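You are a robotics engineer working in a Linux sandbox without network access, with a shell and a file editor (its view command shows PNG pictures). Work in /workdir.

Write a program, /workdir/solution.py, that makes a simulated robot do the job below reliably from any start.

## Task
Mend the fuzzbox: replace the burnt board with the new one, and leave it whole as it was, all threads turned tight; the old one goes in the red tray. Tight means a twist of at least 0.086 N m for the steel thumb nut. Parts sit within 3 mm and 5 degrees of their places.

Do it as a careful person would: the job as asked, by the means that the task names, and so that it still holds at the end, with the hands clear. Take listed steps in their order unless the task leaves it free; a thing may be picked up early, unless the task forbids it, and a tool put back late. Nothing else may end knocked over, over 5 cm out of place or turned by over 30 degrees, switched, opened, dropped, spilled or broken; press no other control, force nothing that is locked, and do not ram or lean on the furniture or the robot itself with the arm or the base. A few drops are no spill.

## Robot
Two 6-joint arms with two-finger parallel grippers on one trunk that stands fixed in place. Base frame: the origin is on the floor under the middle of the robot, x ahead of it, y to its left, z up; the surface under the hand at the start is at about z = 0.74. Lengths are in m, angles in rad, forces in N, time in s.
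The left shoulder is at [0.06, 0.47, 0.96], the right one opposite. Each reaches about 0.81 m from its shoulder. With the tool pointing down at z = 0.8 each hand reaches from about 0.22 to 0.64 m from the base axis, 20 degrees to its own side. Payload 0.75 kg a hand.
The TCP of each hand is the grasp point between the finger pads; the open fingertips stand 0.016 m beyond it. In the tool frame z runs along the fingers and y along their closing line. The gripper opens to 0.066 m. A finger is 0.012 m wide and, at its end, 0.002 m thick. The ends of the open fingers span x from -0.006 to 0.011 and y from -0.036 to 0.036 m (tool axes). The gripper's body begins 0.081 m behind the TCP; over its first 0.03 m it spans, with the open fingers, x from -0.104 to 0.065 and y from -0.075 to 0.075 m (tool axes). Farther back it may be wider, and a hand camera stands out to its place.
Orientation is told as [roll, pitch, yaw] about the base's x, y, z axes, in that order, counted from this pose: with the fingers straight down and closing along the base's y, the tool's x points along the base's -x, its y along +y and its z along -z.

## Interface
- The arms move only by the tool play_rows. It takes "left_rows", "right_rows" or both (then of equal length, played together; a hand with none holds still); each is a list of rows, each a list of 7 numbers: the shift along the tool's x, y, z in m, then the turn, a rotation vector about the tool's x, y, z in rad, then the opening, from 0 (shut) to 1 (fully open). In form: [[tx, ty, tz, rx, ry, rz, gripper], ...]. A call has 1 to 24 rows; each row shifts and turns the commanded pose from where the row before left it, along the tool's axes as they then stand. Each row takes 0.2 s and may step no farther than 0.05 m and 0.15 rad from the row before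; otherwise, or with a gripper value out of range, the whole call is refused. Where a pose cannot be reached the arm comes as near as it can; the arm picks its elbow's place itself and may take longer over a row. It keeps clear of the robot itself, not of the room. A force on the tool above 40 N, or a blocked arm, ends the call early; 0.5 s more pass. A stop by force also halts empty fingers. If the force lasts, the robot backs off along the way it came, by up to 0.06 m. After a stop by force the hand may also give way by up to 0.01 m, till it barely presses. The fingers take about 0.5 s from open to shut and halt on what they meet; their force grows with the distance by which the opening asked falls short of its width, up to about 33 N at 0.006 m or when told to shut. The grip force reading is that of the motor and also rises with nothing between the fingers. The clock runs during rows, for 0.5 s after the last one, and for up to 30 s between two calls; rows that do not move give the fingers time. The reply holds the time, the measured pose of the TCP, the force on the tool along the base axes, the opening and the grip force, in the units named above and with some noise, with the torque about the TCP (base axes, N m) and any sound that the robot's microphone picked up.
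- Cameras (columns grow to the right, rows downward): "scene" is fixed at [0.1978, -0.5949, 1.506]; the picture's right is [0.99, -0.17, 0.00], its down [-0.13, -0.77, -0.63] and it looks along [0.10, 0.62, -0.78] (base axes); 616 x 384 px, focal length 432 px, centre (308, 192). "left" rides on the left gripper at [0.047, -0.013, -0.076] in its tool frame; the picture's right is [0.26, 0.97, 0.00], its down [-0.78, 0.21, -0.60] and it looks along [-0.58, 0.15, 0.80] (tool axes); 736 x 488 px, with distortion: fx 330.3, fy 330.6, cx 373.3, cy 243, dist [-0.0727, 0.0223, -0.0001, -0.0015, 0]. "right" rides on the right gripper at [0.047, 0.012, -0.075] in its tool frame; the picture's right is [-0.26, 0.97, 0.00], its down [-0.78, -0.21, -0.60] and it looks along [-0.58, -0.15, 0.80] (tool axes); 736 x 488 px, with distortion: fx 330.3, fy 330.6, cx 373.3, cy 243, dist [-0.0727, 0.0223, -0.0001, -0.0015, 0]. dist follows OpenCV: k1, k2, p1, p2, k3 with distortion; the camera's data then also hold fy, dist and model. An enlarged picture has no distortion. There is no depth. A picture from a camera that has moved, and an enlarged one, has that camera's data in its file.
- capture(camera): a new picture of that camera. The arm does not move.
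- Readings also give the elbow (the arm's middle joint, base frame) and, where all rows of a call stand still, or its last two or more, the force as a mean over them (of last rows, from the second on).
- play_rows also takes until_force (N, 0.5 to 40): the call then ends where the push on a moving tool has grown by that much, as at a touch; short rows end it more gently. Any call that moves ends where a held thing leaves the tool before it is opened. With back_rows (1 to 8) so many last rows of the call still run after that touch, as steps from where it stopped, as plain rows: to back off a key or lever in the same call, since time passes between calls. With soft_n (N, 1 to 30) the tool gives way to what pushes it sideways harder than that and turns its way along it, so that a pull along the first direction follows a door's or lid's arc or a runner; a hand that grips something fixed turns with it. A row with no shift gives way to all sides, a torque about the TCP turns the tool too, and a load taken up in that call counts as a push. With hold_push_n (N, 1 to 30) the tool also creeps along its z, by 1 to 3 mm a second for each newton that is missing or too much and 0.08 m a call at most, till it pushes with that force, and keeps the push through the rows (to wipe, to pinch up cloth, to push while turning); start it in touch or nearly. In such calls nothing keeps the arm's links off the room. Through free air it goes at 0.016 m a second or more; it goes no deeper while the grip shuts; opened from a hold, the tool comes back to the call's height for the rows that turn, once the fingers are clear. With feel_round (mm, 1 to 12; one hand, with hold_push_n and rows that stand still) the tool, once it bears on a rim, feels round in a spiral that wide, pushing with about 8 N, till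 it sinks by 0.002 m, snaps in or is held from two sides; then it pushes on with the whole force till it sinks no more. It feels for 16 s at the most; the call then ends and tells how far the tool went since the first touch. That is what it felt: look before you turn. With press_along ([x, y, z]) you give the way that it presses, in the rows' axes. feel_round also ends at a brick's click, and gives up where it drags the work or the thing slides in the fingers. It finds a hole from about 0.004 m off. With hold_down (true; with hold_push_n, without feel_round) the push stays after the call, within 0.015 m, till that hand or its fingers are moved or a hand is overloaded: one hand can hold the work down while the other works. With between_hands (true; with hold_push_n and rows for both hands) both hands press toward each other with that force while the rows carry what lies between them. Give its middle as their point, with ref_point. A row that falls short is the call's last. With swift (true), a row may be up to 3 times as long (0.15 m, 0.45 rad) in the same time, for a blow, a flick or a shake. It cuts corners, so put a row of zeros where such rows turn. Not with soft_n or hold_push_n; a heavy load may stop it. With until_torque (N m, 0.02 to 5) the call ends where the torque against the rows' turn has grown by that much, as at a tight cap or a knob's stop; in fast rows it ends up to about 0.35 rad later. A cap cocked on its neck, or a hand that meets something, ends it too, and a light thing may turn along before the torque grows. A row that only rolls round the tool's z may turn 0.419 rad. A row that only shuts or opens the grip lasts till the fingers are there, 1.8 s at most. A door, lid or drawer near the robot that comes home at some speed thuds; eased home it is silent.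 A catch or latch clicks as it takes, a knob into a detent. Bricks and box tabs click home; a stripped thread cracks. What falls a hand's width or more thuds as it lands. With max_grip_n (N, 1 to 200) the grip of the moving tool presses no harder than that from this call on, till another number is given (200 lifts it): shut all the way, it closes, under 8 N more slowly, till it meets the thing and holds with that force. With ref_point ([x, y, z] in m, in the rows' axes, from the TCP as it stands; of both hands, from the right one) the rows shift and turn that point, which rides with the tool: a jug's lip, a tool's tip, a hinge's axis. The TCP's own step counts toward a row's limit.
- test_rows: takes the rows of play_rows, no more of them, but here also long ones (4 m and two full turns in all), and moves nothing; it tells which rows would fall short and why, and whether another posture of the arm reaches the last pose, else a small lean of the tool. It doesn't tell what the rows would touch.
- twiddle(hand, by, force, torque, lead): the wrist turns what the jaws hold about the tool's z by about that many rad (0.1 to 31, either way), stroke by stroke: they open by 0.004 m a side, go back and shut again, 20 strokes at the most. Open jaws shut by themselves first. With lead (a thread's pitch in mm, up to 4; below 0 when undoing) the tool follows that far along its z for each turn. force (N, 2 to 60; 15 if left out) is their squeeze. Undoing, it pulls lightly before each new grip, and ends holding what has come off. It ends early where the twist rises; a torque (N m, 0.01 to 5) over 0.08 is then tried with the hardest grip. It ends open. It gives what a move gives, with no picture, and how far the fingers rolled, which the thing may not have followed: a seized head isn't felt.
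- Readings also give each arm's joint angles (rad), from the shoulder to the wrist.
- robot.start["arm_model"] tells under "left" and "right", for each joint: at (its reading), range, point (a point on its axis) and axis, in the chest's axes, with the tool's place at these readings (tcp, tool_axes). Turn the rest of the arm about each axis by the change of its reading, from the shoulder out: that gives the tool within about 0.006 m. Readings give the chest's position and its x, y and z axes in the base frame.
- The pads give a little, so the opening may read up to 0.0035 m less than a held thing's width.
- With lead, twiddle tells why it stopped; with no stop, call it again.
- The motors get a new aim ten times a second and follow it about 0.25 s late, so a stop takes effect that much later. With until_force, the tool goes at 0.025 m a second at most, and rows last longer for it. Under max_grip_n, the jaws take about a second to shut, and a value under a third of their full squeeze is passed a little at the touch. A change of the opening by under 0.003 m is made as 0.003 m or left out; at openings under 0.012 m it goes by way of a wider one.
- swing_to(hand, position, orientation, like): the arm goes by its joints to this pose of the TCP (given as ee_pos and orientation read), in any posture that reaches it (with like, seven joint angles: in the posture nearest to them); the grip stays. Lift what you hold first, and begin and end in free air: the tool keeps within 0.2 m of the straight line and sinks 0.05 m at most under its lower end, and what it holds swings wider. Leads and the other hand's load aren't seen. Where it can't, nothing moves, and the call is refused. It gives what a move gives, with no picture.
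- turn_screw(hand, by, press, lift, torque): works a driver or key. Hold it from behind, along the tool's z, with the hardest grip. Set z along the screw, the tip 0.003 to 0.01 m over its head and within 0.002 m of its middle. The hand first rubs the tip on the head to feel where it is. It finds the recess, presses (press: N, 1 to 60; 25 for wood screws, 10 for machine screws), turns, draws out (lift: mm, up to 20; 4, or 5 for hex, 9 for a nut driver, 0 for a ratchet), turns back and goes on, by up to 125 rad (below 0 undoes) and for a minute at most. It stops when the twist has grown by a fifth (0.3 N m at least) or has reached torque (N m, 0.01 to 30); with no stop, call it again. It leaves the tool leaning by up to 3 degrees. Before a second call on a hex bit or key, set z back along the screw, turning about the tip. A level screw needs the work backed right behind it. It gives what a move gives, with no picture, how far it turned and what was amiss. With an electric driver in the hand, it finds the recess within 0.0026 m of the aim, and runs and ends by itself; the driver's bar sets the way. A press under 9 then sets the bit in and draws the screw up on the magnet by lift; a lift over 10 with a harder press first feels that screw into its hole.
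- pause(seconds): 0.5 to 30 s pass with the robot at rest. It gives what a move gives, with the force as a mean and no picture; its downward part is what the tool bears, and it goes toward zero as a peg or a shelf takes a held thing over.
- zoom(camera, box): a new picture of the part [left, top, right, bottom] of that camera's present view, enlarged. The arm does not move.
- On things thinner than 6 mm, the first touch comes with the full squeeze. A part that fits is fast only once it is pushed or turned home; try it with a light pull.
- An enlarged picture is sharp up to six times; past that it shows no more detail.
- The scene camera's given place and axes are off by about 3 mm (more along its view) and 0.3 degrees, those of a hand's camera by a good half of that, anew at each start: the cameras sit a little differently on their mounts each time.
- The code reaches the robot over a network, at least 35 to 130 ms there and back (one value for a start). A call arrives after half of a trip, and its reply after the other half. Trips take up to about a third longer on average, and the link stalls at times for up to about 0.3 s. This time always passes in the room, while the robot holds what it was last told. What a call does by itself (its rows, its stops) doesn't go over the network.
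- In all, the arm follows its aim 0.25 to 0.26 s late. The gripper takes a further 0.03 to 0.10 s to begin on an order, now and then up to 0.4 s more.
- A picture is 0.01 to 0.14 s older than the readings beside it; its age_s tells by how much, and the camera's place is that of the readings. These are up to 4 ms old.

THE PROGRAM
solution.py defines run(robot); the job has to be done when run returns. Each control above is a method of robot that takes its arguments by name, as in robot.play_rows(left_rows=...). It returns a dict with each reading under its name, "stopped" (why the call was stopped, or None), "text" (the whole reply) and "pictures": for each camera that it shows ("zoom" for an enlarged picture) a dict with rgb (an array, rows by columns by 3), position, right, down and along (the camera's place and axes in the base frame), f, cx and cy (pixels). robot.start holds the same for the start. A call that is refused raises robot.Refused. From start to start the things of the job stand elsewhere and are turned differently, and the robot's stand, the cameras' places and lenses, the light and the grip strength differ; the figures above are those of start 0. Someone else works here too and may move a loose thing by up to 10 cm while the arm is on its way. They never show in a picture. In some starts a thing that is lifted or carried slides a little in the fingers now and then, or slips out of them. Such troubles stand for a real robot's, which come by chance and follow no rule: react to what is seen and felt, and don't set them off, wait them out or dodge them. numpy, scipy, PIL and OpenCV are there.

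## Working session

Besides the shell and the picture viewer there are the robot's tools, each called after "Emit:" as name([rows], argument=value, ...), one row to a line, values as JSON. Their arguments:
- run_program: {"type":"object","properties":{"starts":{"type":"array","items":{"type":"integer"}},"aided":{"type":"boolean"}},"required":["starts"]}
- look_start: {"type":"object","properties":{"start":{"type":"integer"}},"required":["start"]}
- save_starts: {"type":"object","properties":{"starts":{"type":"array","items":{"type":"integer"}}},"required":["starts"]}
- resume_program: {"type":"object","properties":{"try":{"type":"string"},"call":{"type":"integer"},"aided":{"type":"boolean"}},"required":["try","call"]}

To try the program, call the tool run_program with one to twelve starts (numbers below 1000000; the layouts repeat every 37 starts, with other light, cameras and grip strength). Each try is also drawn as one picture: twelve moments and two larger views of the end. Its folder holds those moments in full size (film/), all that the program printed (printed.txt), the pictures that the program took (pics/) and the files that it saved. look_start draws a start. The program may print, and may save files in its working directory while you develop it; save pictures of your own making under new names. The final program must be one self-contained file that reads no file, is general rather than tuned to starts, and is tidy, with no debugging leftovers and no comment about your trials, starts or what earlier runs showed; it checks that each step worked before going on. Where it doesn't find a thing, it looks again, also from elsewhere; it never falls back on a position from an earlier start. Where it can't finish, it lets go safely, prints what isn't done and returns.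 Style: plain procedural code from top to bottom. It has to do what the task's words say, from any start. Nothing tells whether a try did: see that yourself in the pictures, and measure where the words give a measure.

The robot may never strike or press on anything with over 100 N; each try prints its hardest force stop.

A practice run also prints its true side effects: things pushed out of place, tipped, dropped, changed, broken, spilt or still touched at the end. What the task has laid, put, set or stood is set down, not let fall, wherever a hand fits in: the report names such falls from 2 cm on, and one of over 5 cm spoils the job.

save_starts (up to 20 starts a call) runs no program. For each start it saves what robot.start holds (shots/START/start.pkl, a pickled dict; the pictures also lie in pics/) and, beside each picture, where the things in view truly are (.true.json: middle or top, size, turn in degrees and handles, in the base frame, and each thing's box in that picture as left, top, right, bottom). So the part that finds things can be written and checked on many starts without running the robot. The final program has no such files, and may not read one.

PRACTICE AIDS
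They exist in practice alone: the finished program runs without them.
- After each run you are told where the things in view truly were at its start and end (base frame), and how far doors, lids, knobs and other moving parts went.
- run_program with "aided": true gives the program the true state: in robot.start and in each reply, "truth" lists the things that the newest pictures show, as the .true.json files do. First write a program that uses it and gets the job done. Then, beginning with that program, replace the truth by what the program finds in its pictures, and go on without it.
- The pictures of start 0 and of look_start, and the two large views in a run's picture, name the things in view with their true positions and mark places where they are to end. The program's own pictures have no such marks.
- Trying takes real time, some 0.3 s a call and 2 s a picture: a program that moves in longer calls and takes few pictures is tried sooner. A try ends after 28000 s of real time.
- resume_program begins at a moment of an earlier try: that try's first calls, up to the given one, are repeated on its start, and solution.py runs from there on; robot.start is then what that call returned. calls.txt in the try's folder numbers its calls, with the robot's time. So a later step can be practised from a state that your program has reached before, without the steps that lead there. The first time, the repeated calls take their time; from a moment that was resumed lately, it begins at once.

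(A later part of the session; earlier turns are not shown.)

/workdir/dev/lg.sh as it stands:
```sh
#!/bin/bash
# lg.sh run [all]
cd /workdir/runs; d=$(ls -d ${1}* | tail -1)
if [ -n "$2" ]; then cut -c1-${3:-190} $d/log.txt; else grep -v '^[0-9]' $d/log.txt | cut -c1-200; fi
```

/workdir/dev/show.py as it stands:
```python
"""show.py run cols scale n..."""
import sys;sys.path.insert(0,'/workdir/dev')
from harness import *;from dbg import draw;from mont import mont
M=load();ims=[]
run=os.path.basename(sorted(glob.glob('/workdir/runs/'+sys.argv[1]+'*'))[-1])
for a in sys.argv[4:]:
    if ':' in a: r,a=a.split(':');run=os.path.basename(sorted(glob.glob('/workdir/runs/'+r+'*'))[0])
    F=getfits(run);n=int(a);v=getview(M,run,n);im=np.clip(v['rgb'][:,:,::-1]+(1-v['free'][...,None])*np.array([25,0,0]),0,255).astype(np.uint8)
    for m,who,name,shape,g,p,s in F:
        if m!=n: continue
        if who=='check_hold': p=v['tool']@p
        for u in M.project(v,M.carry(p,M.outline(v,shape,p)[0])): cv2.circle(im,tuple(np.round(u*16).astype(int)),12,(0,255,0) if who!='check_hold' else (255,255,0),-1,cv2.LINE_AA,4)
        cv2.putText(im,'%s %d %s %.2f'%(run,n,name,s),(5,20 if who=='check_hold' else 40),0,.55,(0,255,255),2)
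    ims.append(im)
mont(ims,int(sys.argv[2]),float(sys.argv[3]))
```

Emit:
run_program(starts=[59,49,37,39,40,41,42,43,44,45,46,48], aided=true)

```text
start 59: the program ran to its end; ended at 1085 s after 763 calls; force stops 0; side effects: fuzz cover is still touched; picture: runs/036_start59/film.png
truly, at the start (base frame, m): fuzzbox case middle [0.387, 0.12, 0.769], turned -80.0 degrees; fuzzbox cover middle [0.387, 0.12, 0.793], turned -80.0 degrees; new board middle [0.266, 0.356, 0.756], turned -65.0 degrees; steel thumb nut middle [0.364, 0.174, 0.789], turned -80.0 degrees; steel thumb nut middle [0.383, 0.062, 0.789], turned -80.0 degrees; cream pedal knob middle [0.421, 0.151, 0.793], turned -80.0 degrees; cream pedal knob middle [0.429, 0.103, 0.793], turned -80.0 degrees; red tray top [0.309, -0.131, 0.744], turned -104.0 degrees; red tray middle [0.309, -0.131, 0.752], turned -104.0 degrees; blue spares tray middle [0.266, 0.356, 0.746], turned -65.0 degrees; fuzzbox leaflet middle [0.604, 0.141, 0.873], turned -93.0 degrees; red patch lead middle [0.642, 0.48, 0.748]; red plug middle [0.621, 0.586, 0.751], turned 0.0 degrees; grey cable mat middle [0.68, 0.505, 0.742], turned -90.0 degrees; blue patch lead middle [0.719, 0.48, 0.748]; red plug middle [0.661, 0.586, 0.751], turned 0.0 degrees
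truly, at the end (base frame, m): fuzzbox case middle [0.379, 0.072, 0.769], turned -97.0 degrees; fuzzbox cover middle [0.421, 0.308, 0.991], turned -70.0 degrees; new board middle [0.359, 0.074, 0.759], turned -97.0 degrees; steel thumb nut middle [0.269, 0.204, 0.746], turned 106.0 degrees; steel thumb nut middle [0.45, 0.196, 0.746], turned 123.0 degrees; cream pedal knob middle [0.345, 0.228, 0.748], turned -89.0 degrees; cream pedal knob middle [0.414, 0.267, 0.748], turned -78.0 degrees; burnt board middle [0.311, -0.128, 0.756], turned -128.0 degrees; red tray top [0.309, -0.13, 0.744], turned -104.0 degrees; blue spares tray middle [0.265, 0.356, 0.746], turned -65.0 degrees; fuzzbox leaflet middle [0.604, 0.141, 0.873], turned -93.0 degrees; red tray middle [0.309, -0.13, 0.752], turned -104.0 degrees; red patch lead middle [0.642, 0.48, 0.748]; yellow plug middle [0.621, -0.316, 0.751], turned 0.0 degrees; yellow plug middle [0.661, -0.316, 0.751], turned 0.0 degrees; grey cable mat middle [0.68, 0.505, 0.742], turned -90.0 degrees
Trouble: the burnt board was not found
Trouble: the cover does not go onto its seat
Trouble: there is no room on the table for the cover
Trouble: there is no room on the table for the cover
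Trouble: there is no room on the table for the cover
Trouble: there is no room on the table for the cover
Trouble: there is no room on the table for the cover
Trouble: there is no room on the table for the cover
Not done: take the hands clear
Not done: put the cover back on
Not done: put the left nut back on
Not done: tighten the left nut
Not done: put the right nut back on
Not done: tighten the right nut
Not done: push the left knob back on
Not done: push the right knob back on
Not done: put the fuzzbox back in its place

start 49: the program ran to its end; ended at 1655 s after 1031 calls; force stops 0; side effects: none; picture: runs/036_start49/film.png
truly, at the start (base frame, m): fuzzbox case middle [0.444, 0.118, 0.769], turned -98.0 degrees; fuzzbox cover middle [0.444, 0.118, 0.793], turned -98.0 degrees; new board middle [0.454, 0.408, 0.756], turned -84.0 degrees; steel thumb nut middle [0.438, 0.176, 0.789], turned -98.0 degrees; steel thumb nut middle [0.423, 0.063, 0.789], turned -98.0 degrees; cream pedal knob middle [0.485, 0.136, 0.793], turned -98.0 degrees; cream pedal knob middle [0.479, 0.089, 0.793], turned -98.0 degrees; red tray top [0.489, -0.123, 0.744], turned -53.0 degrees; blue spares tray middle [0.454, 0.408, 0.746], turned -84.0 degrees; fuzzbox leaflet middle [0.71, 0.14, 0.873], turned -84.0 degrees; red tray middle [0.489, -0.123, 0.752], turned -53.0 degrees; red patch lead middle [0.742, 0.48, 0.748]; red plug middle [0.721, 0.586, 0.751], turned 0.0 degrees; grey cable mat middle [0.78, 0.505, 0.742], turned -90.0 degrees; blue patch lead middle [0.819, 0.48, 0.748]; red plug middle [0.761, 0.586, 0.751], turned 0.0 degrees
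truly, at the end (base frame, m): fuzzbox case middle [0.44, 0.123, 0.769], turned -98.0 degrees; fuzzbox cover middle [0.441, 0.122, 0.793], turned -98.0 degrees; steel thumb nut middle [0.434, 0.182, 0.789], turned 101.0 degrees; steel thumb nut middle [0.418, 0.069, 0.789], turned 59.0 degrees; cream pedal knob middle [0.481, 0.142, 0.793], turned -94.0 degrees; cream pedal knob middle [0.474, 0.094, 0.793], turned -99.0 degrees; burnt board middle [0.492, -0.123, 0.756], turned -142.0 degrees; red tray top [0.489, -0.123, 0.744], turned -53.0 degrees; blue spares tray middle [0.454, 0.408, 0.746], turned -84.0 degrees; red tray middle [0.489, -0.123, 0.752], turned -53.0 degrees
Trouble: the burnt board was not found
Trouble: the burnt board was not found
Trouble: the burnt board was not found
Trouble: the burnt board was not found
Not done: put the burnt board in the red tray

start 37: the program ran to its end; ended at 1239 s after 846 calls; force stops 0; side effects: fuzz cover is still touched; picture: runs/036_start37/film.png
truly, at the start (base frame, m): fuzzbox case middle [0.316, 0.018, 0.769], turned -61.0 degrees; fuzzbox cover middle [0.316, 0.018, 0.793], turned -61.0 degrees; new board middle [0.265, 0.317, 0.756], turned -118.0 degrees; steel thumb nut middle [0.276, 0.061, 0.789], turned -61.0 degrees; steel thumb nut middle [0.331, -0.039, 0.789], turned -61.0 degrees; cream pedal knob middle [0.338, 0.057, 0.793], turned -61.0 degrees; cream pedal knob middle [0.361, 0.015, 0.793], turned -61.0 degrees; red tray top [0.332, -0.265, 0.744], turned -101.0 degrees; red tray middle [0.332, -0.265, 0.752], turned -101.0 degrees; fuzzbox leaflet middle [0.611, 0.033, 0.873], turned -82.0 degrees; blue spares tray middle [0.265, 0.317, 0.746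], turned -118.0 degrees; yellow patch lead middle [0.641, -0.31, 0.748]; yellow plug middle [0.621, -0.416, 0.751], turned 0.0 degrees; black cable mat middle [0.68, -0.335, 0.742], turned -90.0 degrees; green patch lead middle [0.719, -0.31, 0.748]; yellow plug middle [0.661, -0.416, 0.751], turned 0.0 degrees
truly, at the end (base frame, m): fuzzbox case middle [0.368, 0.018, 0.769], turned -99.0 degrees; fuzzbox cover middle [0.422, 0.309, 0.992], turned -68.0 degrees; new board middle [0.348, 0.021, 0.759], turned -99.0 degrees; steel thumb nut middle [0.279, 0.166, 0.746], turned 104.0 degrees; steel thumb nut middle [0.271, -0.128, 0.746], turned 124.0 degrees; cream pedal knob middle [0.353, 0.196, 0.748], turned -91.0 degrees; cream pedal knob middle [0.363, -0.13, 0.748], turned -107.0 degrees; burnt board middle [0.331, -0.264, 0.756], turned -143.0 degrees; red tray top [0.332, -0.265, 0.744], turned -101.0 degrees; red tray middle [0.332, -0.265, 0.752], turned -101.0 degrees; blue spares tray middle [0.265, 0.317, 0.746], turned -118.0 degrees; red patch lead middle [0.642, 0.38, 0.748]; fuzzbox leaflet middle [0.611, 0.033, 0.873], turned -82.0 degrees; yellow plug middle [0.621, -0.416, 0.751], turned 0.0 degrees; grey cable mat middle [0.68, 0.405, 0.742], turned -90.0 degrees; yellow patch lead middle [0.641, -0.31, 0.748]
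Trouble: the burnt board was not found
Trouble: the burnt board was not found
Trouble: the burnt board was not found
Trouble: the burnt board was not found
Trouble: the cover does not go onto its seat
Trouble: there is no room on the table for the cover
Trouble: there is no room on the table for the cover
Trouble: there is no room on the table for the cover
Trouble: there is no room on the table for the cover
Trouble: there is no room on the table for the cover
Trouble: there is no room on the table for the cover
Not done: take the hands clear
Not done: put the burnt board in the red tray
Not done: put the cover back on
Not done: put the left nut back on
Not done: tighten the left nut
Not done: put the right nut back on
Not done: tighten the right nut
Not done: push the left knob back on
Not done: push the right knob back on
Not done: put the fuzzbox back in its place

start 39: the program ran to its end; ended at 1268 s after 863 calls; force stops 0; side effects: fuzz cover is still touched; picture: runs/036_start39/film.png
truly, at the start (base frame, m): fuzzbox case middle [0.444, -0.02, 0.769], turned -105.0 degrees; fuzzbox cover middle [0.444, -0.02, 0.793], turned -105.0 degrees; new board middle [0.366, 0.285, 0.756], turned -127.0 degrees; steel thumb nut middle [0.445, 0.039, 0.789], turned -105.0 degrees; steel thumb nut middle [0.416, -0.071, 0.789], turned -105.0 degrees; cream pedal knob middle [0.487, -0.007, 0.793], turned -105.0 degrees; cream pedal knob middle [0.475, -0.053, 0.793], turned -105.0 degrees; red tray top [0.493, -0.293, 0.744], turned -116.0 degrees; blue spares tray middle [0.366, 0.285, 0.746], turned -127.0 degrees; red tray middle [0.493, -0.293, 0.752], turned -116.0 degrees; fuzzbox leaflet middle [0.692, -0.022, 0.873], turned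 -91.0 degrees
truly, at the end (base frame, m): fuzzbox case middle [0.401, -0.018, 0.769], turned -103.0 degrees; fuzzbox cover middle [0.429, 0.312, 0.984], turned -72.0 degrees; new board middle [0.381, -0.014, 0.759], turned -103.0 degrees; steel thumb nut middle [0.324, -0.15, 0.746], turned 99.0 degrees; cream pedal knob middle [0.345, -0.225, 0.748], turned -116.0 degrees; cream pedal knob middle [0.343, -0.298, 0.748], turned -125.0 degrees; burnt board middle [0.492, -0.293, 0.756], turned -158.0 degrees; red tray top [0.493, -0.293, 0.744], turned -116.0 degrees; blue spares tray middle [0.367, 0.284, 0.746], turned -127.0 degrees; red tray middle [0.493, -0.293, 0.752], turned -116.0 degrees; red patch lead middle [0.742, 0.33, 0.748]; red plug middle [0.721, 0.436, 0.751], turned 0.0 degrees
Trouble: the burnt board was not found
Trouble: the burnt board was not found
Trouble: the burnt board was not found
Trouble: the burnt board was not found
Trouble: the cover does not go onto its seat
Trouble: there is no room on the table for the cover
Trouble: there is no room on the table for the cover
Trouble: there is no room on the table for the cover
Trouble: there is no room on the table for the cover
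Trouble: there is no room on the table for the cover
Trouble: there is no room on the table for the cover
Not done: take the hands clear
Not done: put the burnt board in the red tray
Not done: put the cover back on
Not done: put the left nut back on
Not done: tighten the left nut
Not done: put the right nut back on
Not done: tighten the right nut
Not done: push the left knob back on
Not done: push the right knob back on
Not done: put the fuzzbox back in its place

start 40: the program ran to its end; ended at 1593 s after 1004 calls; force stops 0; side effects: none; picture: runs/036_start40/film.png
truly, at the start (base frame, m): fuzzbox case middle [0.367, 0.068, 0.769], turned -103.0 degrees; fuzzbox cover middle [0.367, 0.068, 0.793], turned -103.0 degrees; new board middle [0.383, 0.364, 0.756], turned -109.0 degrees; steel thumb nut middle [0.366, 0.126, 0.789], turned -103.0 degrees; steel thumb nut middle [0.34, 0.015, 0.789], turned -103.0 degrees; cream pedal knob middle [0.409, 0.082, 0.793], turned -103.0 degrees; cream pedal knob middle [0.398, 0.036, 0.793], turned -103.0 degrees; red tray top [0.326, -0.175, 0.744], turned -59.0 degrees; blue spares tray middle [0.383, 0.364, 0.746], turned -109.0 degrees; red tray middle [0.326, -0.175, 0.752], turned -59.0 degrees; fuzzbox leaflet middle [0.647, 0.099, 0.873], turned -94.0 degrees; red patch lead middle [0.692, 0.43, 0.748]
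truly, at the end (base frame, m): fuzzbox case middle [0.362, 0.071, 0.769], turned -104.0 degrees; fuzzbox cover middle [0.363, 0.071, 0.793], turned -104.0 degrees; steel thumb nut middle [0.363, 0.13, 0.789], turned 76.0 degrees; steel thumb nut middle [0.335, 0.02, 0.789], turned 56.0 degrees; cream pedal knob middle [0.405, 0.085, 0.793], turned -97.0 degrees; cream pedal knob middle [0.393, 0.039, 0.793], turned -117.0 degrees; burnt board middle [0.326, -0.176, 0.756], turned -132.0 degrees; red tray top [0.326, -0.175, 0.744], turned -59.0 degrees; blue spares tray middle [0.383, 0.364, 0.746], turned -109.0 degrees; red tray middle [0.326, -0.175, 0.752], turned -59.0 degrees; yellow plug middle [0.671, -0.366, 0.751], turned 0.0 degrees
Trouble: the burnt board was not found
Trouble: the burnt board was not found
The fuzzbox is mended.

start 41: the program ran to its end; ended at 1221 s after 848 calls; force stops 0; side effects: fuzz cover is still touched; picture: runs/036_start41/film.png
truly, at the start (base frame, m): fuzzbox case middle [0.355, 0.114, 0.769], turned -72.0 degrees; fuzzbox cover middle [0.355, 0.114, 0.793], turned -72.0 degrees; new board middle [0.402, 0.414, 0.756], turned -66.0 degrees; steel thumb nut middle [0.324, 0.164, 0.789], turned -72.0 degrees; steel thumb nut middle [0.36, 0.056, 0.789], turned -72.0 degrees; cream pedal knob middle [0.384, 0.149, 0.793], turned -72.0 degrees; cream pedal knob middle [0.399, 0.103, 0.793], turned -72.0 degrees; red tray top [0.39, -0.202, 0.744], turned -91.0 degrees; red tray middle [0.39, -0.202, 0.752], turned -91.0 degrees; blue spares tray middle [0.402, 0.414, 0.746], turned -66.0 degrees; fuzzbox leaflet middle [0.618, 0.123, 0.873], turned -94.0 degrees; red patch lead middle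 [0.642, 0.48, 0.748]; yellow patch lead middle [0.641, -0.21, 0.748]; red plug middle [0.621, 0.586, 0.751], turned 0.0 degrees; grey cable mat middle [0.68, 0.505, 0.742], turned -90.0 degrees; yellow plug middle [0.621, -0.316, 0.751], turned 0.0 degrees
truly, at the end (base frame, m): fuzzbox case middle [0.376, 0.05, 0.769], turned -96.0 degrees; fuzzbox cover middle [0.429, 0.316, 0.992], turned -69.0 degrees; new board middle [0.356, 0.052, 0.759], turned -96.0 degrees; steel thumb nut middle [0.286, 0.384, 0.746], turned 135.0 degrees; steel thumb nut middle [0.283, -0.09, 0.746], turned 128.0 degrees; cream pedal knob middle [0.446, 0.274, 0.748], turned -76.0 degrees; cream pedal knob middle [0.464, 0.196, 0.748], turned -79.0 degrees; burnt board middle [0.392, -0.2, 0.756], turned -140.0 degrees; red tray top [0.39, -0.202, 0.744], turned -91.0 degrees; blue spares tray middle [0.402, 0.414, 0.746], turned -66.0 degrees; red tray middle [0.39, -0.202, 0.752], turned -91.0 degrees; fuzzbox leaflet middle [0.618, 0.123, 0.873], turned -94.0 degrees; yellow plug middle [0.621, -0.316, 0.751], turned 0.0 degrees; red patch lead middle [0.642, 0.48, 0.748]; yellow plug middle [0.661, -0.316, 0.751], turned 0.0 degrees; grey cable mat middle [0.68, 0.505, 0.742], turned -90.0 degrees
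Trouble: the burnt board was not found
Trouble: the burnt board was not found
Trouble: the burnt board was not found
Trouble: the burnt board was not found
Trouble: the cover does not go onto its seat
Trouble: there is no room on the table for the cover
Trouble: there is no room on the table for the cover
Trouble: there is no room on the table for the cover
Trouble: there is no room on the table for the cover
Trouble: there is no room on the table for the cover
Trouble: there is no room on the table for the cover
Not done: take the hands clear
Not done: put the burnt board in the red tray
Not done: put the cover back on
Not done: put the left nut back on
Not done: tighten the left nut
Not done: put the right nut back on
Not done: tighten the right nut
Not done: push the left knob back on
Not done: push the right knob back on
Not done: put the fuzzbox back in its place

start 42: the program ran to its end; ended at 1715 s after 1153 calls; force stops 0; side effects: none; picture: runs/036_start42/film.png
truly, at the start (base frame, m): fuzzbox case middle [0.42, -0.045, 0.769], turned -90.0 degrees; fuzzbox cover middle [0.42, -0.045, 0.793], turned -90.0 degrees; new board middle [0.327, 0.264, 0.756], turned -101.0 degrees; steel thumb nut middle [0.406, 0.012, 0.789], turned -90.0 degrees; steel thumb nut middle [0.406, -0.102, 0.789], turned -90.0 degrees; cream pedal knob middle [0.458, -0.021, 0.793], turned -90.0 degrees; cream pedal knob middle [0.458, -0.069, 0.793], turned -90.0 degrees; red tray top [0.375, -0.354, 0.744], turned -87.0 degrees; blue spares tray middle [0.327, 0.264, 0.746], turned -101.0 degrees; red tray middle [0.375, -0.354, 0.752], turned -87.0 degrees; fuzzbox leaflet middle [0.662, -0.011, 0.873], turned -92.0 degrees
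truly, at the end (base frame, m): fuzzbox case middle [0.415, -0.046, 0.769], turned -90.0 degrees; fuzzbox cover middle [0.415, -0.046, 0.793], turned -90.0 degrees; steel thumb nut middle [0.401, 0.011, 0.789], turned 91.0 degrees; steel thumb nut middle [0.4, -0.103, 0.789], turned 86.0 degrees; cream pedal knob middle [0.453, -0.022, 0.793], turned -103.0 degrees; cream pedal knob middle [0.452, -0.07, 0.793], turned -107.0 degrees; burnt board middle [0.376, -0.352, 0.756], turned -160.0 degrees; red tray top [0.375, -0.354, 0.744], turned -87.0 degrees; red tray middle [0.375, -0.354, 0.752], turned -87.0 degrees; blue spares tray middle [0.327, 0.264, 0.746], turned -101.0 degrees; yellow plug middle [0.671, -0.466, 0.751], turned 0.0 degrees; red patch lead middle [0.692, 0.33, 0.748]
Trouble: it found no way there; nothing moved
Trouble: the burnt board was not found
Trouble: the burnt board was not found
Trouble: the burnt board was not found
Trouble: the burnt board was not found
Trouble: the fingers missed the left nut
Trouble: the right hand was stopped: stopped in row 5 (right hand): the held thing left the tool; the commanded pose is now the measured one
Trouble: the right hand was stopped: stopped in row 18 (right hand): the held thing left the tool; the commanded pose is now the measured one
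Not done: put the burnt board in the red tray

start 43: the program ran to its end; ended at 1231 s after 847 calls; force stops 0; side effects: fuzz cover is still touched; picture: runs/036_start43/film.png
truly, at the start (base frame, m): fuzzbox case middle [0.471, -0.04, 0.769], turned -73.0 degrees; fuzzbox cover middle [0.471, -0.04, 0.793], turned -73.0 degrees; new board middle [0.388, 0.227, 0.756], turned -104.0 degrees; steel thumb nut middle [0.441, 0.011, 0.789], turned -73.0 degrees; steel thumb nut middle [0.474, -0.098, 0.789], turned -73.0 degrees; cream pedal knob middle [0.5, -0.006, 0.793], turned -73.0 degrees; cream pedal knob middle [0.514, -0.052, 0.793], turned -73.0 degrees; red tray top [0.392, -0.266, 0.744], turned -96.0 degrees; blue spares tray middle [0.388, 0.227, 0.746], turned -104.0 degrees; red tray middle [0.392, -0.266, 0.752], turned -96.0 degrees; fuzzbox leaflet middle [0.684, -0.02, 0.873], turned -90.0 degrees; red patch lead middle [0.742, 0.33, 0.748]
truly, at the end (base frame, m): fuzzbox case middle [0.399, -0.04, 0.769], turned -98.0 degrees; fuzzbox cover middle [0.429, 0.31, 0.991], turned -68.0 degrees; new board middle [0.379, -0.037, 0.759], turned -98.0 degrees; steel thumb nut middle [0.308, 0.098, 0.746], turned 100.0 degrees; steel thumb nut middle [0.289, -0.403, 0.746], turned 83.0 degrees; cream pedal knob middle [0.286, -0.242, 0.748], turned -110.0 degrees; cream pedal knob middle [0.289, -0.168, 0.748], turned -102.0 degrees; burnt board middle [0.392, -0.262, 0.756], turned -148.0 degrees; red tray top [0.392, -0.266, 0.744], turned -96.0 degrees; blue spares tray middle [0.388, 0.227, 0.746], turned -104.0 degrees; red tray middle [0.392, -0.266, 0.752], turned -96.0 degrees; red patch lead middle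 [0.742, 0.33, 0.748]; red plug middle [0.721, 0.436, 0.751], turned 0.0 degrees
Trouble: the burnt board was not found
Trouble: the burnt board was not found
Trouble: the burnt board was not found
Trouble: the burnt board was not found
Trouble: the cover does not go onto its seat
Trouble: there is no room on the table for the cover
Trouble: there is no room on the table for the cover
Trouble: there is no room on the table for the cover
Trouble: there is no room on the table for the cover
Trouble: there is no room on the table for the cover
Trouble: there is no room on the table for the cover
Not done: take the hands clear
Not done: put the burnt board in the red tray
Not done: put the cover back on
Not done: put the left nut back on
Not done: tighten the left nut
Not done: put the right nut back on
Not done: tighten the right nut
Not done: push the left knob back on
Not done: push the right knob back on
Not done: put the fuzzbox back in its place

start 44: the program ran to its end; ended at 1722 s after 1118 calls; force stops 0; side effects: none; picture: runs/036_start44/film.png
truly, at the start (base frame, m): fuzzbox case middle [0.432, 0.033, 0.769], turned -120.0 degrees; fuzzbox cover middle [0.432, 0.033, 0.793], turned -120.0 degrees; new board middle [0.419, 0.271, 0.756], turned -74.0 degrees; steel thumb nut middle [0.448, 0.089, 0.789], turned -120.0 degrees; steel thumb nut middle [0.391, -0.01, 0.789], turned -120.0 degrees; cream pedal knob middle [0.477, 0.035, 0.793], turned -120.0 degrees; cream pedal knob middle [0.453, -0.007, 0.793], turned -120.0 degrees; red tray top [0.476, -0.246, 0.744], turned -73.0 degrees; red tray middle [0.476, -0.246, 0.752], turned -73.0 degrees; blue spares tray middle [0.419, 0.271, 0.746], turned -74.0 degrees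; fuzzbox leaflet middle [0.687, 0.049, 0.873], turned -91.0 degrees
truly, at the end (base frame, m): fuzzbox case middle [0.428, 0.036, 0.769], turned -119.0 degrees; fuzzbox cover middle [0.429, 0.036, 0.793], turned -119.0 degrees; steel thumb nut middle [0.444, 0.093, 0.789], turned 67.0 degrees; steel thumb nut middle [0.389, -0.007, 0.789], turned 35.0 degrees; cream pedal knob middle [0.473, 0.039, 0.793], turned -111.0 degrees; cream pedal knob middle [0.45, -0.003, 0.793], turned -118.0 degrees; burnt board middle [0.481, -0.245, 0.756], turned -151.0 degrees; blue spares tray middle [0.419, 0.271, 0.746], turned -74.0 degrees; red tray middle [0.478, -0.245, 0.752], turned -73.0 degrees
Trouble: the burnt board was not found
Trouble: the burnt board was not found
Trouble: the burnt board was not found
Trouble: the burnt board was not found
Not done: put the burnt board in the red tray

start 45: the program ran to its end; ended at 1800 s after 1123 calls; force stops 0; side effects: none; picture: runs/036_start45/film.png
truly, at the start (base frame, m): fuzzbox case middle [0.41, 0.042, 0.769], turned -94.0 degrees; fuzzbox cover middle [0.41, 0.042, 0.793], turned -94.0 degrees; new board middle [0.49, 0.33, 0.756], turned -61.0 degrees; steel thumb nut middle [0.4, 0.1, 0.789], turned -94.0 degrees; steel thumb nut middle [0.391, -0.014, 0.789], turned -94.0 degrees; cream pedal knob middle [0.449, 0.063, 0.793], turned -94.0 degrees; cream pedal knob middle [0.446, 0.015, 0.793], turned -94.0 degrees; red tray top [0.503, -0.265, 0.744], turned -81.0 degrees; red tray middle [0.503, -0.265, 0.752], turned -81.0 degrees; blue spares tray middle [0.49, 0.33, 0.746], turned -61.0 degrees
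truly, at the end (base frame, m): fuzzbox case middle [0.402, 0.042, 0.769], turned -96.0 degrees; fuzzbox cover middle [0.402, 0.042, 0.793], turned -95.0 degrees; steel thumb nut middle [0.394, 0.101, 0.789], turned 77.0 degrees; steel thumb nut middle [0.382, -0.013, 0.789], turned 77.0 degrees; cream pedal knob middle [0.442, 0.063, 0.793], turned -119.0 degrees; cream pedal knob middle [0.437, 0.015, 0.793], turned -93.0 degrees; burnt board middle [0.504, -0.265, 0.756], turned -155.0 degrees; red tray top [0.503, -0.265, 0.744], turned -81.0 degrees; blue spares tray middle [0.49, 0.33, 0.746], turned -61.0 degrees; red tray middle [0.503, -0.265, 0.752], turned -81.0 degrees
Trouble: the fingers missed the cover
Trouble: the fingers missed the cover
Trouble: the fingers missed the cover
Trouble: the burnt board was not found
Trouble: the burnt board was not found
Trouble: the burnt board was not found
Trouble: the burnt board was not found
Trouble: the fingers missed the cover
Trouble: the cover is no longer where it was
Trouble: the fingers missed the cover
Trouble: the fingers missed the cover
Not done: put the burnt board in the red tray

start 46: the program ran to its end; ended at 1262 s after 870 calls; force stops 0; side effects: fuzz cover is still touched; picture: runs/036_start46/film.png
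truly, at the start (base frame, m): fuzzbox case middle [0.326, 0.006, 0.769], turned -75.0 degrees; fuzzbox cover middle [0.326, 0.006, 0.793], turned -75.0 degrees; new board middle [0.278, 0.297, 0.756], turned -106.0 degrees; steel thumb nut middle [0.298, 0.057, 0.789], turned -75.0 degrees; steel thumb nut middle [0.327, -0.053, 0.789], turned -75.0 degrees; cream pedal knob middle [0.357, 0.039, 0.793], turned -75.0 degrees; cream pedal knob middle [0.369, -0.008, 0.793], turned -75.0 degrees; red tray top [0.34, -0.292, 0.744], turned -68.0 degrees; fuzzbox leaflet middle [0.584, 0.034, 0.873], turned -90.0 degrees; red tray middle [0.34, -0.292, 0.752], turned -68.0 degrees; blue spares tray middle [0.278, 0.297, 0.746], turned -106.0 degrees
truly, at the end (base frame, m): fuzzbox case middle [0.38, 0.009, 0.769], turned -97.0 degrees; fuzzbox cover middle [0.42, 0.339, 1.001], turned -27.0 degrees; new board middle [0.36, 0.011, 0.759], turned -97.0 degrees; steel thumb nut middle [0.386, 0.217, 0.746], turned 118.0 degrees; steel thumb nut middle [0.394, -0.144, 0.746], turned 93.0 degrees; cream pedal knob middle [0.332, 0.154, 0.748], turned -96.0 degrees; cream pedal knob middle [0.324, -0.146, 0.748], turned -102.0 degrees; burnt board middle [0.34, -0.291, 0.756], turned -147.0 degrees; red tray top [0.34, -0.292, 0.744], turned -68.0 degrees; red tray middle [0.34, -0.292, 0.752], turned -68.0 degrees; blue spares tray middle [0.278, 0.297, 0.746], turned -106.0 degrees; red patch lead middle [0.642, 0.38, 0.748]; yellow plug middle [0.623, -0.42, 0.751], turned 1.0 degrees; grey cable mat middle [0.68, 0.405, 0.742], turned -90.0 degrees; fuzzbox leaflet middle [0.59, -0.005, 0.873], turned -89.0 degrees; yellow patch lead middle [0.641, -0.314, 0.748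]
Trouble: the burnt board was not found
Trouble: the burnt board was not found
Trouble: the burnt board was not found
Trouble: the burnt board was not found
Trouble: the cover is no longer where it was
Trouble: the cover does not go onto its seat
Trouble: there is no room on the table for the cover
Trouble: there is no room on the table for the cover
Trouble: there is no room on the table for the cover
Trouble: there is no room on the table for the cover
Trouble: there is no room on the table for the cover
Trouble: there is no room on the table for the cover
Not done: take the hands clear
Not done: put the burnt board in the red tray
Not done: put the cover back on
Not done: put the left nut back on
Not done: tighten the left nut
Not done: put the right nut back on
Not done: tighten the right nut
Not done: push the left knob back on
Not done: push the right knob back on
Not done: put the fuzzbox back in its place

start 48: the program ran to its end; ended at 1722 s after 1114 calls; force stops 0; side effects: none; picture: runs/036_start48/film.png
truly, at the start (base frame, m): fuzzbox case middle [0.346, 0.042, 0.769], turned -67.0 degrees; fuzzbox cover middle [0.346, 0.042, 0.793], turned -67.0 degrees; new board middle [0.386, 0.328, 0.756], turned -67.0 degrees; steel thumb nut middle [0.31, 0.089, 0.789], turned -67.0 degrees; steel thumb nut middle [0.355, -0.015, 0.789], turned -67.0 degrees; cream pedal knob middle [0.371, 0.079, 0.793], turned -67.0 degrees; cream pedal knob middle [0.39, 0.035, 0.793], turned -67.0 degrees; red tray top [0.273, -0.167, 0.744], turned -104.0 degrees; blue spares tray middle [0.386, 0.328, 0.746], turned -67.0 degrees; red tray middle [0.273, -0.167, 0.752], turned -104.0 degrees; fuzzbox leaflet middle [0.621, 0.096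, 0.873], turned -92.0 degrees; red patch lead middle [0.642, 0.43, 0.748]; yellow patch lead middle [0.641, -0.26, 0.748]
truly, at the end (base frame, m): fuzzbox case middle [0.344, 0.046, 0.769], turned -69.0 degrees; fuzzbox cover middle [0.345, 0.046, 0.793], turned -68.0 degrees; steel thumb nut middle [0.31, 0.094, 0.789], turned 108.0 degrees; steel thumb nut middle [0.352, -0.012, 0.789], turned 86.0 degrees; cream pedal knob middle [0.371, 0.082, 0.793], turned -72.0 degrees; cream pedal knob middle [0.388, 0.037, 0.793], turned -72.0 degrees; burnt board middle [0.273, -0.167, 0.756], turned -125.0 degrees; red tray top [0.273, -0.167, 0.744], turned -104.0 degrees; blue spares tray middle [0.386, 0.328, 0.746], turned -67.0 degrees; red tray middle [0.273, -0.167, 0.752], turned -104.0 degrees; yellow plug middle [0.621, -0.366, 0.751], turned 0.0 degrees; red patch lead middle [0.642, 0.43, 0.748]; yellow plug middle [0.661, -0.366, 0.751], turned 0.0 degrees; yellow patch lead middle [0.641, -0.26, 0.748]; red plug middle [0.621, 0.536, 0.751], turned 0.0 degrees; black cable mat middle [0.68, -0.285, 0.742], turned -90.0 degrees
Trouble: the burnt board was not found
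Trouble: the burnt board was not found
Trouble: the burnt board was not found
Trouble: the burnt board was not found
Not done: put the burnt board in the red tray
```

```bash
cd /workdir/dev; for s in 59 37 39 41 43 46 49 40 42 44 45 48; do echo "# $s"; ./lg.sh 036_start$s | sed -n '/===== 10 /,/===== 11 /p' | grep -E "^aim|over seat|pushed" | head -6 | cut -c1-110; done
```

```text
# 59
aim the cover [ 0.2 -0.7 20.3 -4.9 -1.9 -0.5] [0. 0. 0.]
   over seat 14.6 [  2.2  -4.1  14.1 -15.9 -16.3  -1.5]
   pushed 14.6 [  2.   -4.1  14.1 -15.6 -16.   -1.5]
aim the cover [-0.2  0.3 19.9  3.   2.5 -1.1] [-0.4  0.3  0. ]
   over seat 15.0 [  3.4  -3.5  14.5 -16.1 -12.9  -2.2]
   pushed 14.9 [  3.2  -3.4  14.5 -15.  -12.8  -2.7]
# 37
aim the cover [-0.4 -1.4 20.2 -5.1 -1.3 -0.5] [0. 0. 0.]
   over seat 14.8 [  1.5  -5.3  14.3 -20.8 -14.4  -6.9]
   pushed 14.8 [  1.4  -5.2  14.3 -20.6 -14.2  -6.9]
aim the cover [ 0.3 -1.  20.3 -3.9 -2.6 -5.8] [-0.4  0.3  0. ]
   over seat 13.4 [  1.6  -4.   12.9 -19.6 -12.7   2.5]
   pushed 13.4 [  1.5  -3.9  12.9 -18.4 -12.9   2.4]
# 39
aim the cover [-1.2  0.1 18.1  2.5 -3.9 -1.3] [0. 0. 0.]
   over seat 14.5 [  0.   -3.8  14.2 -12.9  -8.1  -3.1]
   pushed 14.5 [  0.3  -4.1  14.1 -13.8 -11.6  -3.7]
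aim the cover [ 0.4  0.6 20.3 -0.5 -2.6  1.3] [-0.4  0.3  0. ]
   over seat 15.5 [  1.9  -3.6  15.  -19.6 -12.7  -4.6]
   pushed 15.4 [  1.9  -3.7  14.9 -19.9 -12.6  -4.9]
# 41
aim the cover [-0.3 -0.2 19.7  2.   1.7 -2.7] [0. 0. 0.]
   over seat 14.9 [  1.2  -3.9  14.5 -11.  -12.8   1.3]
   pushed 14.9 [  1.1  -3.8  14.5 -11.1 -12.8   1.3]
aim the cover [ 0.1 -0.1 19.9 -2.3 -1.2 -1.2] [-0.4  0.3  0. ]
   over seat 15.0 [  2.2  -1.9  14.6 -11.6 -11.    4.1]
   pushed 15.0 [  2.2  -1.9  14.6 -13.3 -11.1   4.2]
# 43
aim the cover [-0.1  0.2 19.8  1.8 -1.2  2.1] [0. 0. 0.]
   over seat 15.7 [  1.2  -3.5  15.2 -16.3 -15.    1.1]
   pushed 15.6 [  1.2  -3.5  15.2 -16.5 -13.9   1. ]
aim the cover [-0.5 -0.4 20.9 -0.4  1.  -3.4] [-0.4  0.3  0. ]
   over seat 16.4 [  2.2  -2.8  16.1 -25.5  -7.8  -5.6]
   pushed 16.5 [  2.1  -2.6  16.1 -29.5 -10.6  -4.7]
# 46
aim the cover [-0.5 -0.9 19.   0.8  1.2 -0.7] [0. 0. 0.]
   over seat 9.5 [  0.2  -4.9   9.  -13.5 -12.8  -5.9]
   pushed 9.1 [  0.1  -4.9   8.6 -12.3 -14.3  -7. ]
aim the cover [-1.5  0.8 17.4  9.3  7.  -4.8] [-0.4  0.3  0. ]
   over seat 11.4 [  2.   -4.1  11.1 -12.   -9.1  -3.9]
   pushed 11.3 [  2.   -4.4  10.9 -12.2 -11.4  -1.7]
# 49
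aim the cover [-0.6  0.6 19.3  4.4  2.5  3.1] [0. 0. 0.]
   over seat 0.5 [ 0.3 -0.5  0.5  0.7 -0.   2.8]
# 40
aim the cover [-0.5 -0.3 19.8 -4.9 -0.3  3. ] [0. 0. 0.]
   over seat 0.1 [-0.1 -0.6 -0.  -4.  -3.4  0.1]
# 42
aim the cover [ 0.5 -0.4 20.9 -0.9 -4.3  0.3] [0. 0. 0.]
   over seat 0.7 [ 0.3 -0.6  0.8  0.3  2.   3.6]
# 44
aim the cover [-0.2 -1.3 20.  -1.7  1.9 -4.7] [0. 0. 0.]
   over seat 0.3 [ 0.  -0.5  0.3 -0.8 -2.3 -0.5]
# 45
aim the cover [ 0.2  0.6 19.9 -4.9 -1.   1.1] [0. 0. 0.]
   over seat 1.9 [ 0.4 -0.6  1.8 -6.  -4.3 -2.8]
# 48
aim the cover [ 2.4  0.1 19.1 -1.7 -1.7  3.1] [0. 0. 0.]
   over seat 14.0 [  3.2  -3.2  13.4 -18.8 -18.    1.7]
   pushed 14.1 [  3.   -3.1  13.4 -20.7 -20.1   0. ]
aim the cover [ 0.3  0.3 20.1 -0.3  2.   3. ] [-0.4  0.3  0. ]
   over seat -0.7 [ 0.4  0.7 -0.8  0.2 -0.2  1.4]
```

```bash
cd /workdir/dev; ./lg.sh 036_start37 all 150 | sed -n '/===== 10 /,/===== 11 /p' | grep -v "look . pause" | head -60
```

```text
===== 10 put_on the cover
651 971s look_from l [409.  393.4 835.6] F [1 0 2] Tz -0.06 w 65.7/0
  see 653 glimpse cover sup 0.81 at [439.2 405.7 742.3] d [-0.9  1.4 -0.7  0.1  0.1  0.2]
654 976s look_from l [407.3 385.4 804. ] F [ 0 -1  3] Tz 0.05 w 65.7/0
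  see 656 glimpse cover sup 0.96 at [440.4 405.  742.2] d [ 1.2 -0.6 -0.1  0.3 -0.   0. ]
657 978s reach_for l [408.1 386.1 793.7] F [-6  1  2] Tz -0.02 w 26.8/0
658 979s reach_for l [409.9 385.9 779.5] F [ 0 -1  3] Tz 0.03 w 26.8/0
659 980s reach_for l [407.9 387.3 769.1] F [0 0 3] Tz 0.11 w 26.8/0
660 981s reach_for l [407.  388.2 762. ] F [-5  0  2] Tz 0.13 w 26.8/0
661 982s grasp l [407.6 388.1 762.7] F [-5  1  7] Tz 0.04 w 12.0/33
662 984s pick_up l [406.5 388.5 784.1] F [ 0  0 -7] Tz 0.05 w 12.0/33
663 988s sight_seat l [337.5  31.3 848.7] F [-6  9  0] Tz 0.09 w 12.0/33
  fit 665 check_hold sup 0.89 d [-0.3  0.5 -0.4 -0.1  0.1  0.1]
666 993s look_from r [ 252.7 -120.2  904.6] F [-3 -6  0] Tz -0.08 w 65.7/0
  see 668 glimpse fuzzbox sup 0.59 at [378.5  16.8 783.6] d [ 0.6 -4.8 -0.8  0.1  0.  -0.6]
  see 668 glimpse fuzzbox sup 0.64 at [371.6  16.9 785.2] d [-6.3 -4.8  0.8 -0.  -0.  -0.1]
669 995s lower_in l [342.4  23.7 842.1] F [-5 10 -1] Tz 0.06 w 12.0/34
670 997s lower_in l [340.3  25.2 830.8] F [-3  6  0] Tz 0.02 w 12.0/33
671 998s lower_in l [341.2  25.1 828. ] F [-1  4  1] Tz -0.03 w 12.0/33
672 998s lower_in l [340.6  22.6 824.5] F [ 1 -2  2] Tz 0.03 w 12.0/33
aim the cover [-0.4 -1.4 20.2 -5.1 -1.3 -0.5] [0. 0. 0.]
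673 1003s lower_in l [342.6  18.8 818.4] F [-2  1 17] Tz 0.08 w 12.2/33
   over seat 14.8 [  1.5  -5.3  14.3 -20.8 -14.4  -6.9]
674 1004s lower_in l [342.5  18.9 818.4] F [-5  6  8] Tz 0.06 w 12.2/33
   pushed 14.8 [  1.4  -5.2  14.3 -20.6 -14.2  -6.9]
675 1006s lower_in l [341.9  20.  830. ] F [ 2 -1 -6] Tz 0.04 w 12.0/34
676 1007s sight_seat l [341.   24.6 853. ] F [ 1 -1 -7] Tz -0.05 w 12.0/33
  fit 678 check_hold sup 0.87 d [ 1.   0.1 -0.5 -0.1  0.9 -1.4]
679 1009s look_from r [ 252.3 -120.6  909.9] F [ 3  8 -2] Tz 0.08 w 65.7/0
  see 681 glimpse fuzzbox sup 0.53 at [378.5  16.7 784.3] d [ 0.  -0.1  0.7  0.   0.   0. ]
  see 681 glimpse fuzzbox sup 0.68 at [372.1  17.8 784.7] d [-6.3  0.9  1.1 -0.  -0.   0.7]
682 1011s lower_in l [335.1  25.8 841. ] F [  8 -12  -5] Tz 0.02 w 12.0/33
683 1013s lower_in l [334.5  25.1 835.8] F [-1  3  1] Tz 0.05 w 12.0/33
684 1014s lower_in l [334.6  24.5 828.1] F [-6 10  0] Tz -0.04 w 12.0/32
685 1015s lower_in l [334.5  24.1 825.2] F [1 0 2] Tz 0.06 w 12.0/33
aim the cover [ 0.3 -1.  20.3 -3.9 -2.6 -5.8] [-0.4  0.3  0. ]
686 1020s lower_in l [335.9  21.1 817.7] F [-2  3 17] Tz 0.06 w 12.2/33
   over seat 13.4 [  1.6  -4.   12.9 -19.6 -12.7   2.5]
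687 1020s lower_in l [335.8  21.2 817.7] F [-4  3  9] Tz 0.04 w 12.2/33
   pushed 13.4 [  1.5  -3.9  12.9 -18.4 -12.9   2.4]
688 1022s lower_in l [335.1  22.  829.4] F [ 0 -1 -6] Tz -0.03 w 12.0/33
689 1024s sight_seat l [333.6  26.4 851.8] F [ 1 -2 -6] Tz 0.11 w 12.0/33
  fit 691 check_hold sup 0.86 d [ 0.8 -0.   0.1 -0.   0.8 -1.4]
692 1026s look_from r [ 248.3 -122.   910.3] F [ 4  7 -2] Tz 0.08 w 65.7/0
  see 694 glimpse fuzzbox sup 0.71 at [371.8  17.1 784.8] d [-0.3 -0.7  0.1 -0.   0.  -0.2]
  see 694 glimpse fuzzbox sup 0.71 at [371.8  17.1 784.8] d [-0.3 -0.7  0.1 -0.   0.  -0.2]
695 1028s lower_in l [335.6  24.7 845.1] F [ 2 -3  0] Tz 0.02 w 12.0/33
696 1030s lower_in l [335.3  24.9 832.9] F [-1  2  1] Tz -0.04 w 12.0/34
697 1031s lower_in l [334.5  24.6 828.8] F [-1  3  1] Tz -0.03 w 12.0/33
698 1032s lower_in l [335.7  22.5 825.2] F [2 0 1] Tz -0.01 w 12.0/33
aim the cover [ 1.  -1.7 20.2 -1.1 -5.5  1.6] [ 0.1 -0.7  0. ]
699 1036s lower_in l [336.3  19.2 818. ] F [-1  1 17] Tz 0.14 w 12.3/33
   over seat 13.7 [  1.6  -5.   13.2 -19.4 -14.6  -8.7]
700 1037s lower_in l [336.3  19.2 818. ] F [-1  0 11] Tz 0.12 w 12.3/33
   pushed 13.7 [  1.5  -5.   13.2 -19.6 -13.5  -8.6]
701 1039s lower_in l [335.8  19.7 832.3] F [ 2 -4 -6] Tz -0.01 w 12.3/33
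702 1040s sight_seat l [334.   26.3 852.4] F [ 0 -1 -6] Tz -0.08 w 12.3/33
  fit 704 check_hold sup 0.87 d [ 1.9 -0.1  0.  -0.   1.  -3.4]
705 1042s look_from r [ 246.4 -123.2  909.8] F [-2 -4 -1] Tz -0.01 w 65.7/0
  see 707 glimpse fuzzbox sup 0.70 at [372.   17.3 785. ] d [-0.1 -0.5  0.3 -0.   0.  -0.1]
```

```bash
cd /workdir/dev; for s in 59 37 39 41 43 46 48; do echo "# $s"; ./lg.sh 036_start$s | sed -n '/===== 9 /,/===== 11 /p' | grep -E "fuzzbox|=====" | head -7 | cut -c1-110; done; python3 show.py 036_start37 2 0.9 665 668
```

```text
# 59
===== 9 plug_in the new board
  see 555 glimpse fuzzbox sup 0.92 at [391.8  77.  783.7] d [ 0.4  2.2 -1.2  0.1  0.2  0.4]
===== 10 put_on the cover
  see 585 glimpse fuzzbox sup 0.65 at [387.6  73.4 783.2] d [-4.2 -3.6 -0.5  0.  -0.  -0. ]
  see 585 glimpse fuzzbox sup 0.67 at [386.8  72.4 784.5] d [-5.  -4.6  0.9 -0.  -0.   0.1]
  see 598 glimpse fuzzbox sup 0.68 at [386.9  72.1 783.8] d [-0.6 -1.3  0.7 -0.  -0.   0. ]
  see 598 glimpse fuzzbox sup 0.68 at [387.2  72.2 783.6] d [-0.4 -1.2  0.4 -0.  -0.1 -0.1]
# 37
===== 9 plug_in the new board
  see 639 glimpse fuzzbox sup 0.93 at [377.9  21.6 784.4] d [0.5 0.8 0.9 0.1 0.2 0.2]
===== 10 put_on the cover
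  see 668 glimpse fuzzbox sup 0.59 at [378.5  16.8 783.6] d [ 0.6 -4.8 -0.8  0.1  0.  -0.6]
  see 668 glimpse fuzzbox sup 0.64 at [371.6  16.9 785.2] d [-6.3 -4.8  0.8 -0.  -0.  -0.1]
  see 681 glimpse fuzzbox sup 0.53 at [378.5  16.7 784.3] d [ 0.  -0.1  0.7  0.   0.   0. ]
  see 681 glimpse fuzzbox sup 0.68 at [372.1  17.8 784.7] d [-6.3  0.9  1.1 -0.  -0.   0.7]
# 39
===== 9 plug_in the new board
  see 634 glimpse fuzzbox sup 0.85 at [403.  -20.8 784. ] d [ 0.7 -0.1  0.6 -0.  -0.1 -0.1]
  see 644 glimpse fuzzbox sup 0.82 at [402.9 -20.6 783.6] d [-0.1  0.2 -0.5  0.  -0.1 -0.1]
  see 654 glimpse fuzzbox sup 0.87 at [403.1 -20.8 783.6] d [ 0.2 -0.2  0.  -0.  -0.1  0. ]
===== 10 put_on the cover
   truth fuzzbox cover [0.484, 0.162, 0.753] -119.0 0
  see 685 glimpse fuzzbox sup 0.64 at [403.8 -20.5 783. ] d [ 0.7  0.3 -0.6  0.1  0.  -2.5]
# 41
===== 9 plug_in the new board
  see 640 glimpse fuzzbox sup 0.92 at [374.9  48.  783.6] d [ 0.5  0.7  0.1 -0.   0.1  0. ]
===== 10 put_on the cover
  see 670 glimpse fuzzbox sup 0.62 at [373.6  44.7 783.2] d [-1.4 -3.3 -0.5  0.  -0.  -0. ]
  see 670 glimpse fuzzbox sup 0.65 at [376.5  44.9 782.8] d [ 1.6 -3.1 -0.9  0.   0.  -2.7]
  see 683 glimpse fuzzbox sup 0.63 at [373.4  44.7 783.5] d [-0.1  0.   0.3  0.   0.   0.1]
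  see 683 glimpse fuzzbox sup 0.69 at [370.   44.3 784.6] d [-3.5 -0.4  1.4  0.  -0.   0.2]
# 43
===== 9 plug_in the new board
  see 637 glimpse fuzzbox sup 0.91 at [399.7 -36.6 782.2] d [-0.5  1.4 -1.1  0.  -0.  -0.3]
===== 10 put_on the cover
  see 669 glimpse fuzzbox sup 0.44 at [399.1 -37.9 781.6] d [-0.5 -1.3 -0.6 -0.  -0.   0.6]
  see 669 glimpse fuzzbox sup 0.61 at [397.  -38.2 782.2] d [-2.7 -1.6 -0.   0.  -0.   2.9]
  see 682 glimpse fuzzbox sup 0.57 at [398.2 -40.1 782.7] d [ 1.2 -1.9  0.6  0.1  0.  -2.1]
  see 682 glimpse fuzzbox sup 0.57 at [398.2 -40.1 782.7] d [ 1.2 -1.9  0.6  0.1  0.  -2.1]
# 46
===== 9 plug_in the new board
  see 645 glimpse fuzzbox sup 0.95 at [375.3   5.6 784.4] d [ 0.3  0.6  0.5  0.   0.2 -0.2]
===== 10 put_on the cover
   truth fuzzbox cover [0.515, 0.327, 0.753] -90.0 0
   truth fuzzbox cover [0.514, 0.327, 0.769] -90.0 0
  see 692 glimpse fuzzbox sup 0.58 at [373.8   5.1 783.3] d [-1.5 -0.5 -1.1  0.   0.   0.7]
  see 692 glimpse fuzzbox sup 0.57 at [372.6   4.7 784.1] d [-2.7 -0.9 -0.3  0.1  0.   1.6]
# 48
===== 9 plug_in the new board
  see 637 glimpse fuzzbox sup 0.79 at [378.2  34.2 784.3] d [ 0.5 -0.1  0.5  0.1  0.2  0.2]
  see 647 glimpse fuzzbox sup 0.87 at [378.2  33.7 784.5] d [-0.  -0.6  0.2  0.   0.2  0. ]
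===== 10 put_on the cover
  see 677 glimpse fuzzbox sup 0.62 at [376.9  32.7 783.7] d [-1.3 -0.9 -0.8  0.   0.   0.4]
  see 677 glimpse fuzzbox sup 0.64 at [376.7  32.3 784. ] d [-1.5 -1.4 -0.5  0.   0.   0.2]
  see 690 glimpse fuzzbox sup 0.60 at [377.8  33.2 782.7] d [-0.4 -0.5 -1.8  0.1  0.1 -0.2]
```

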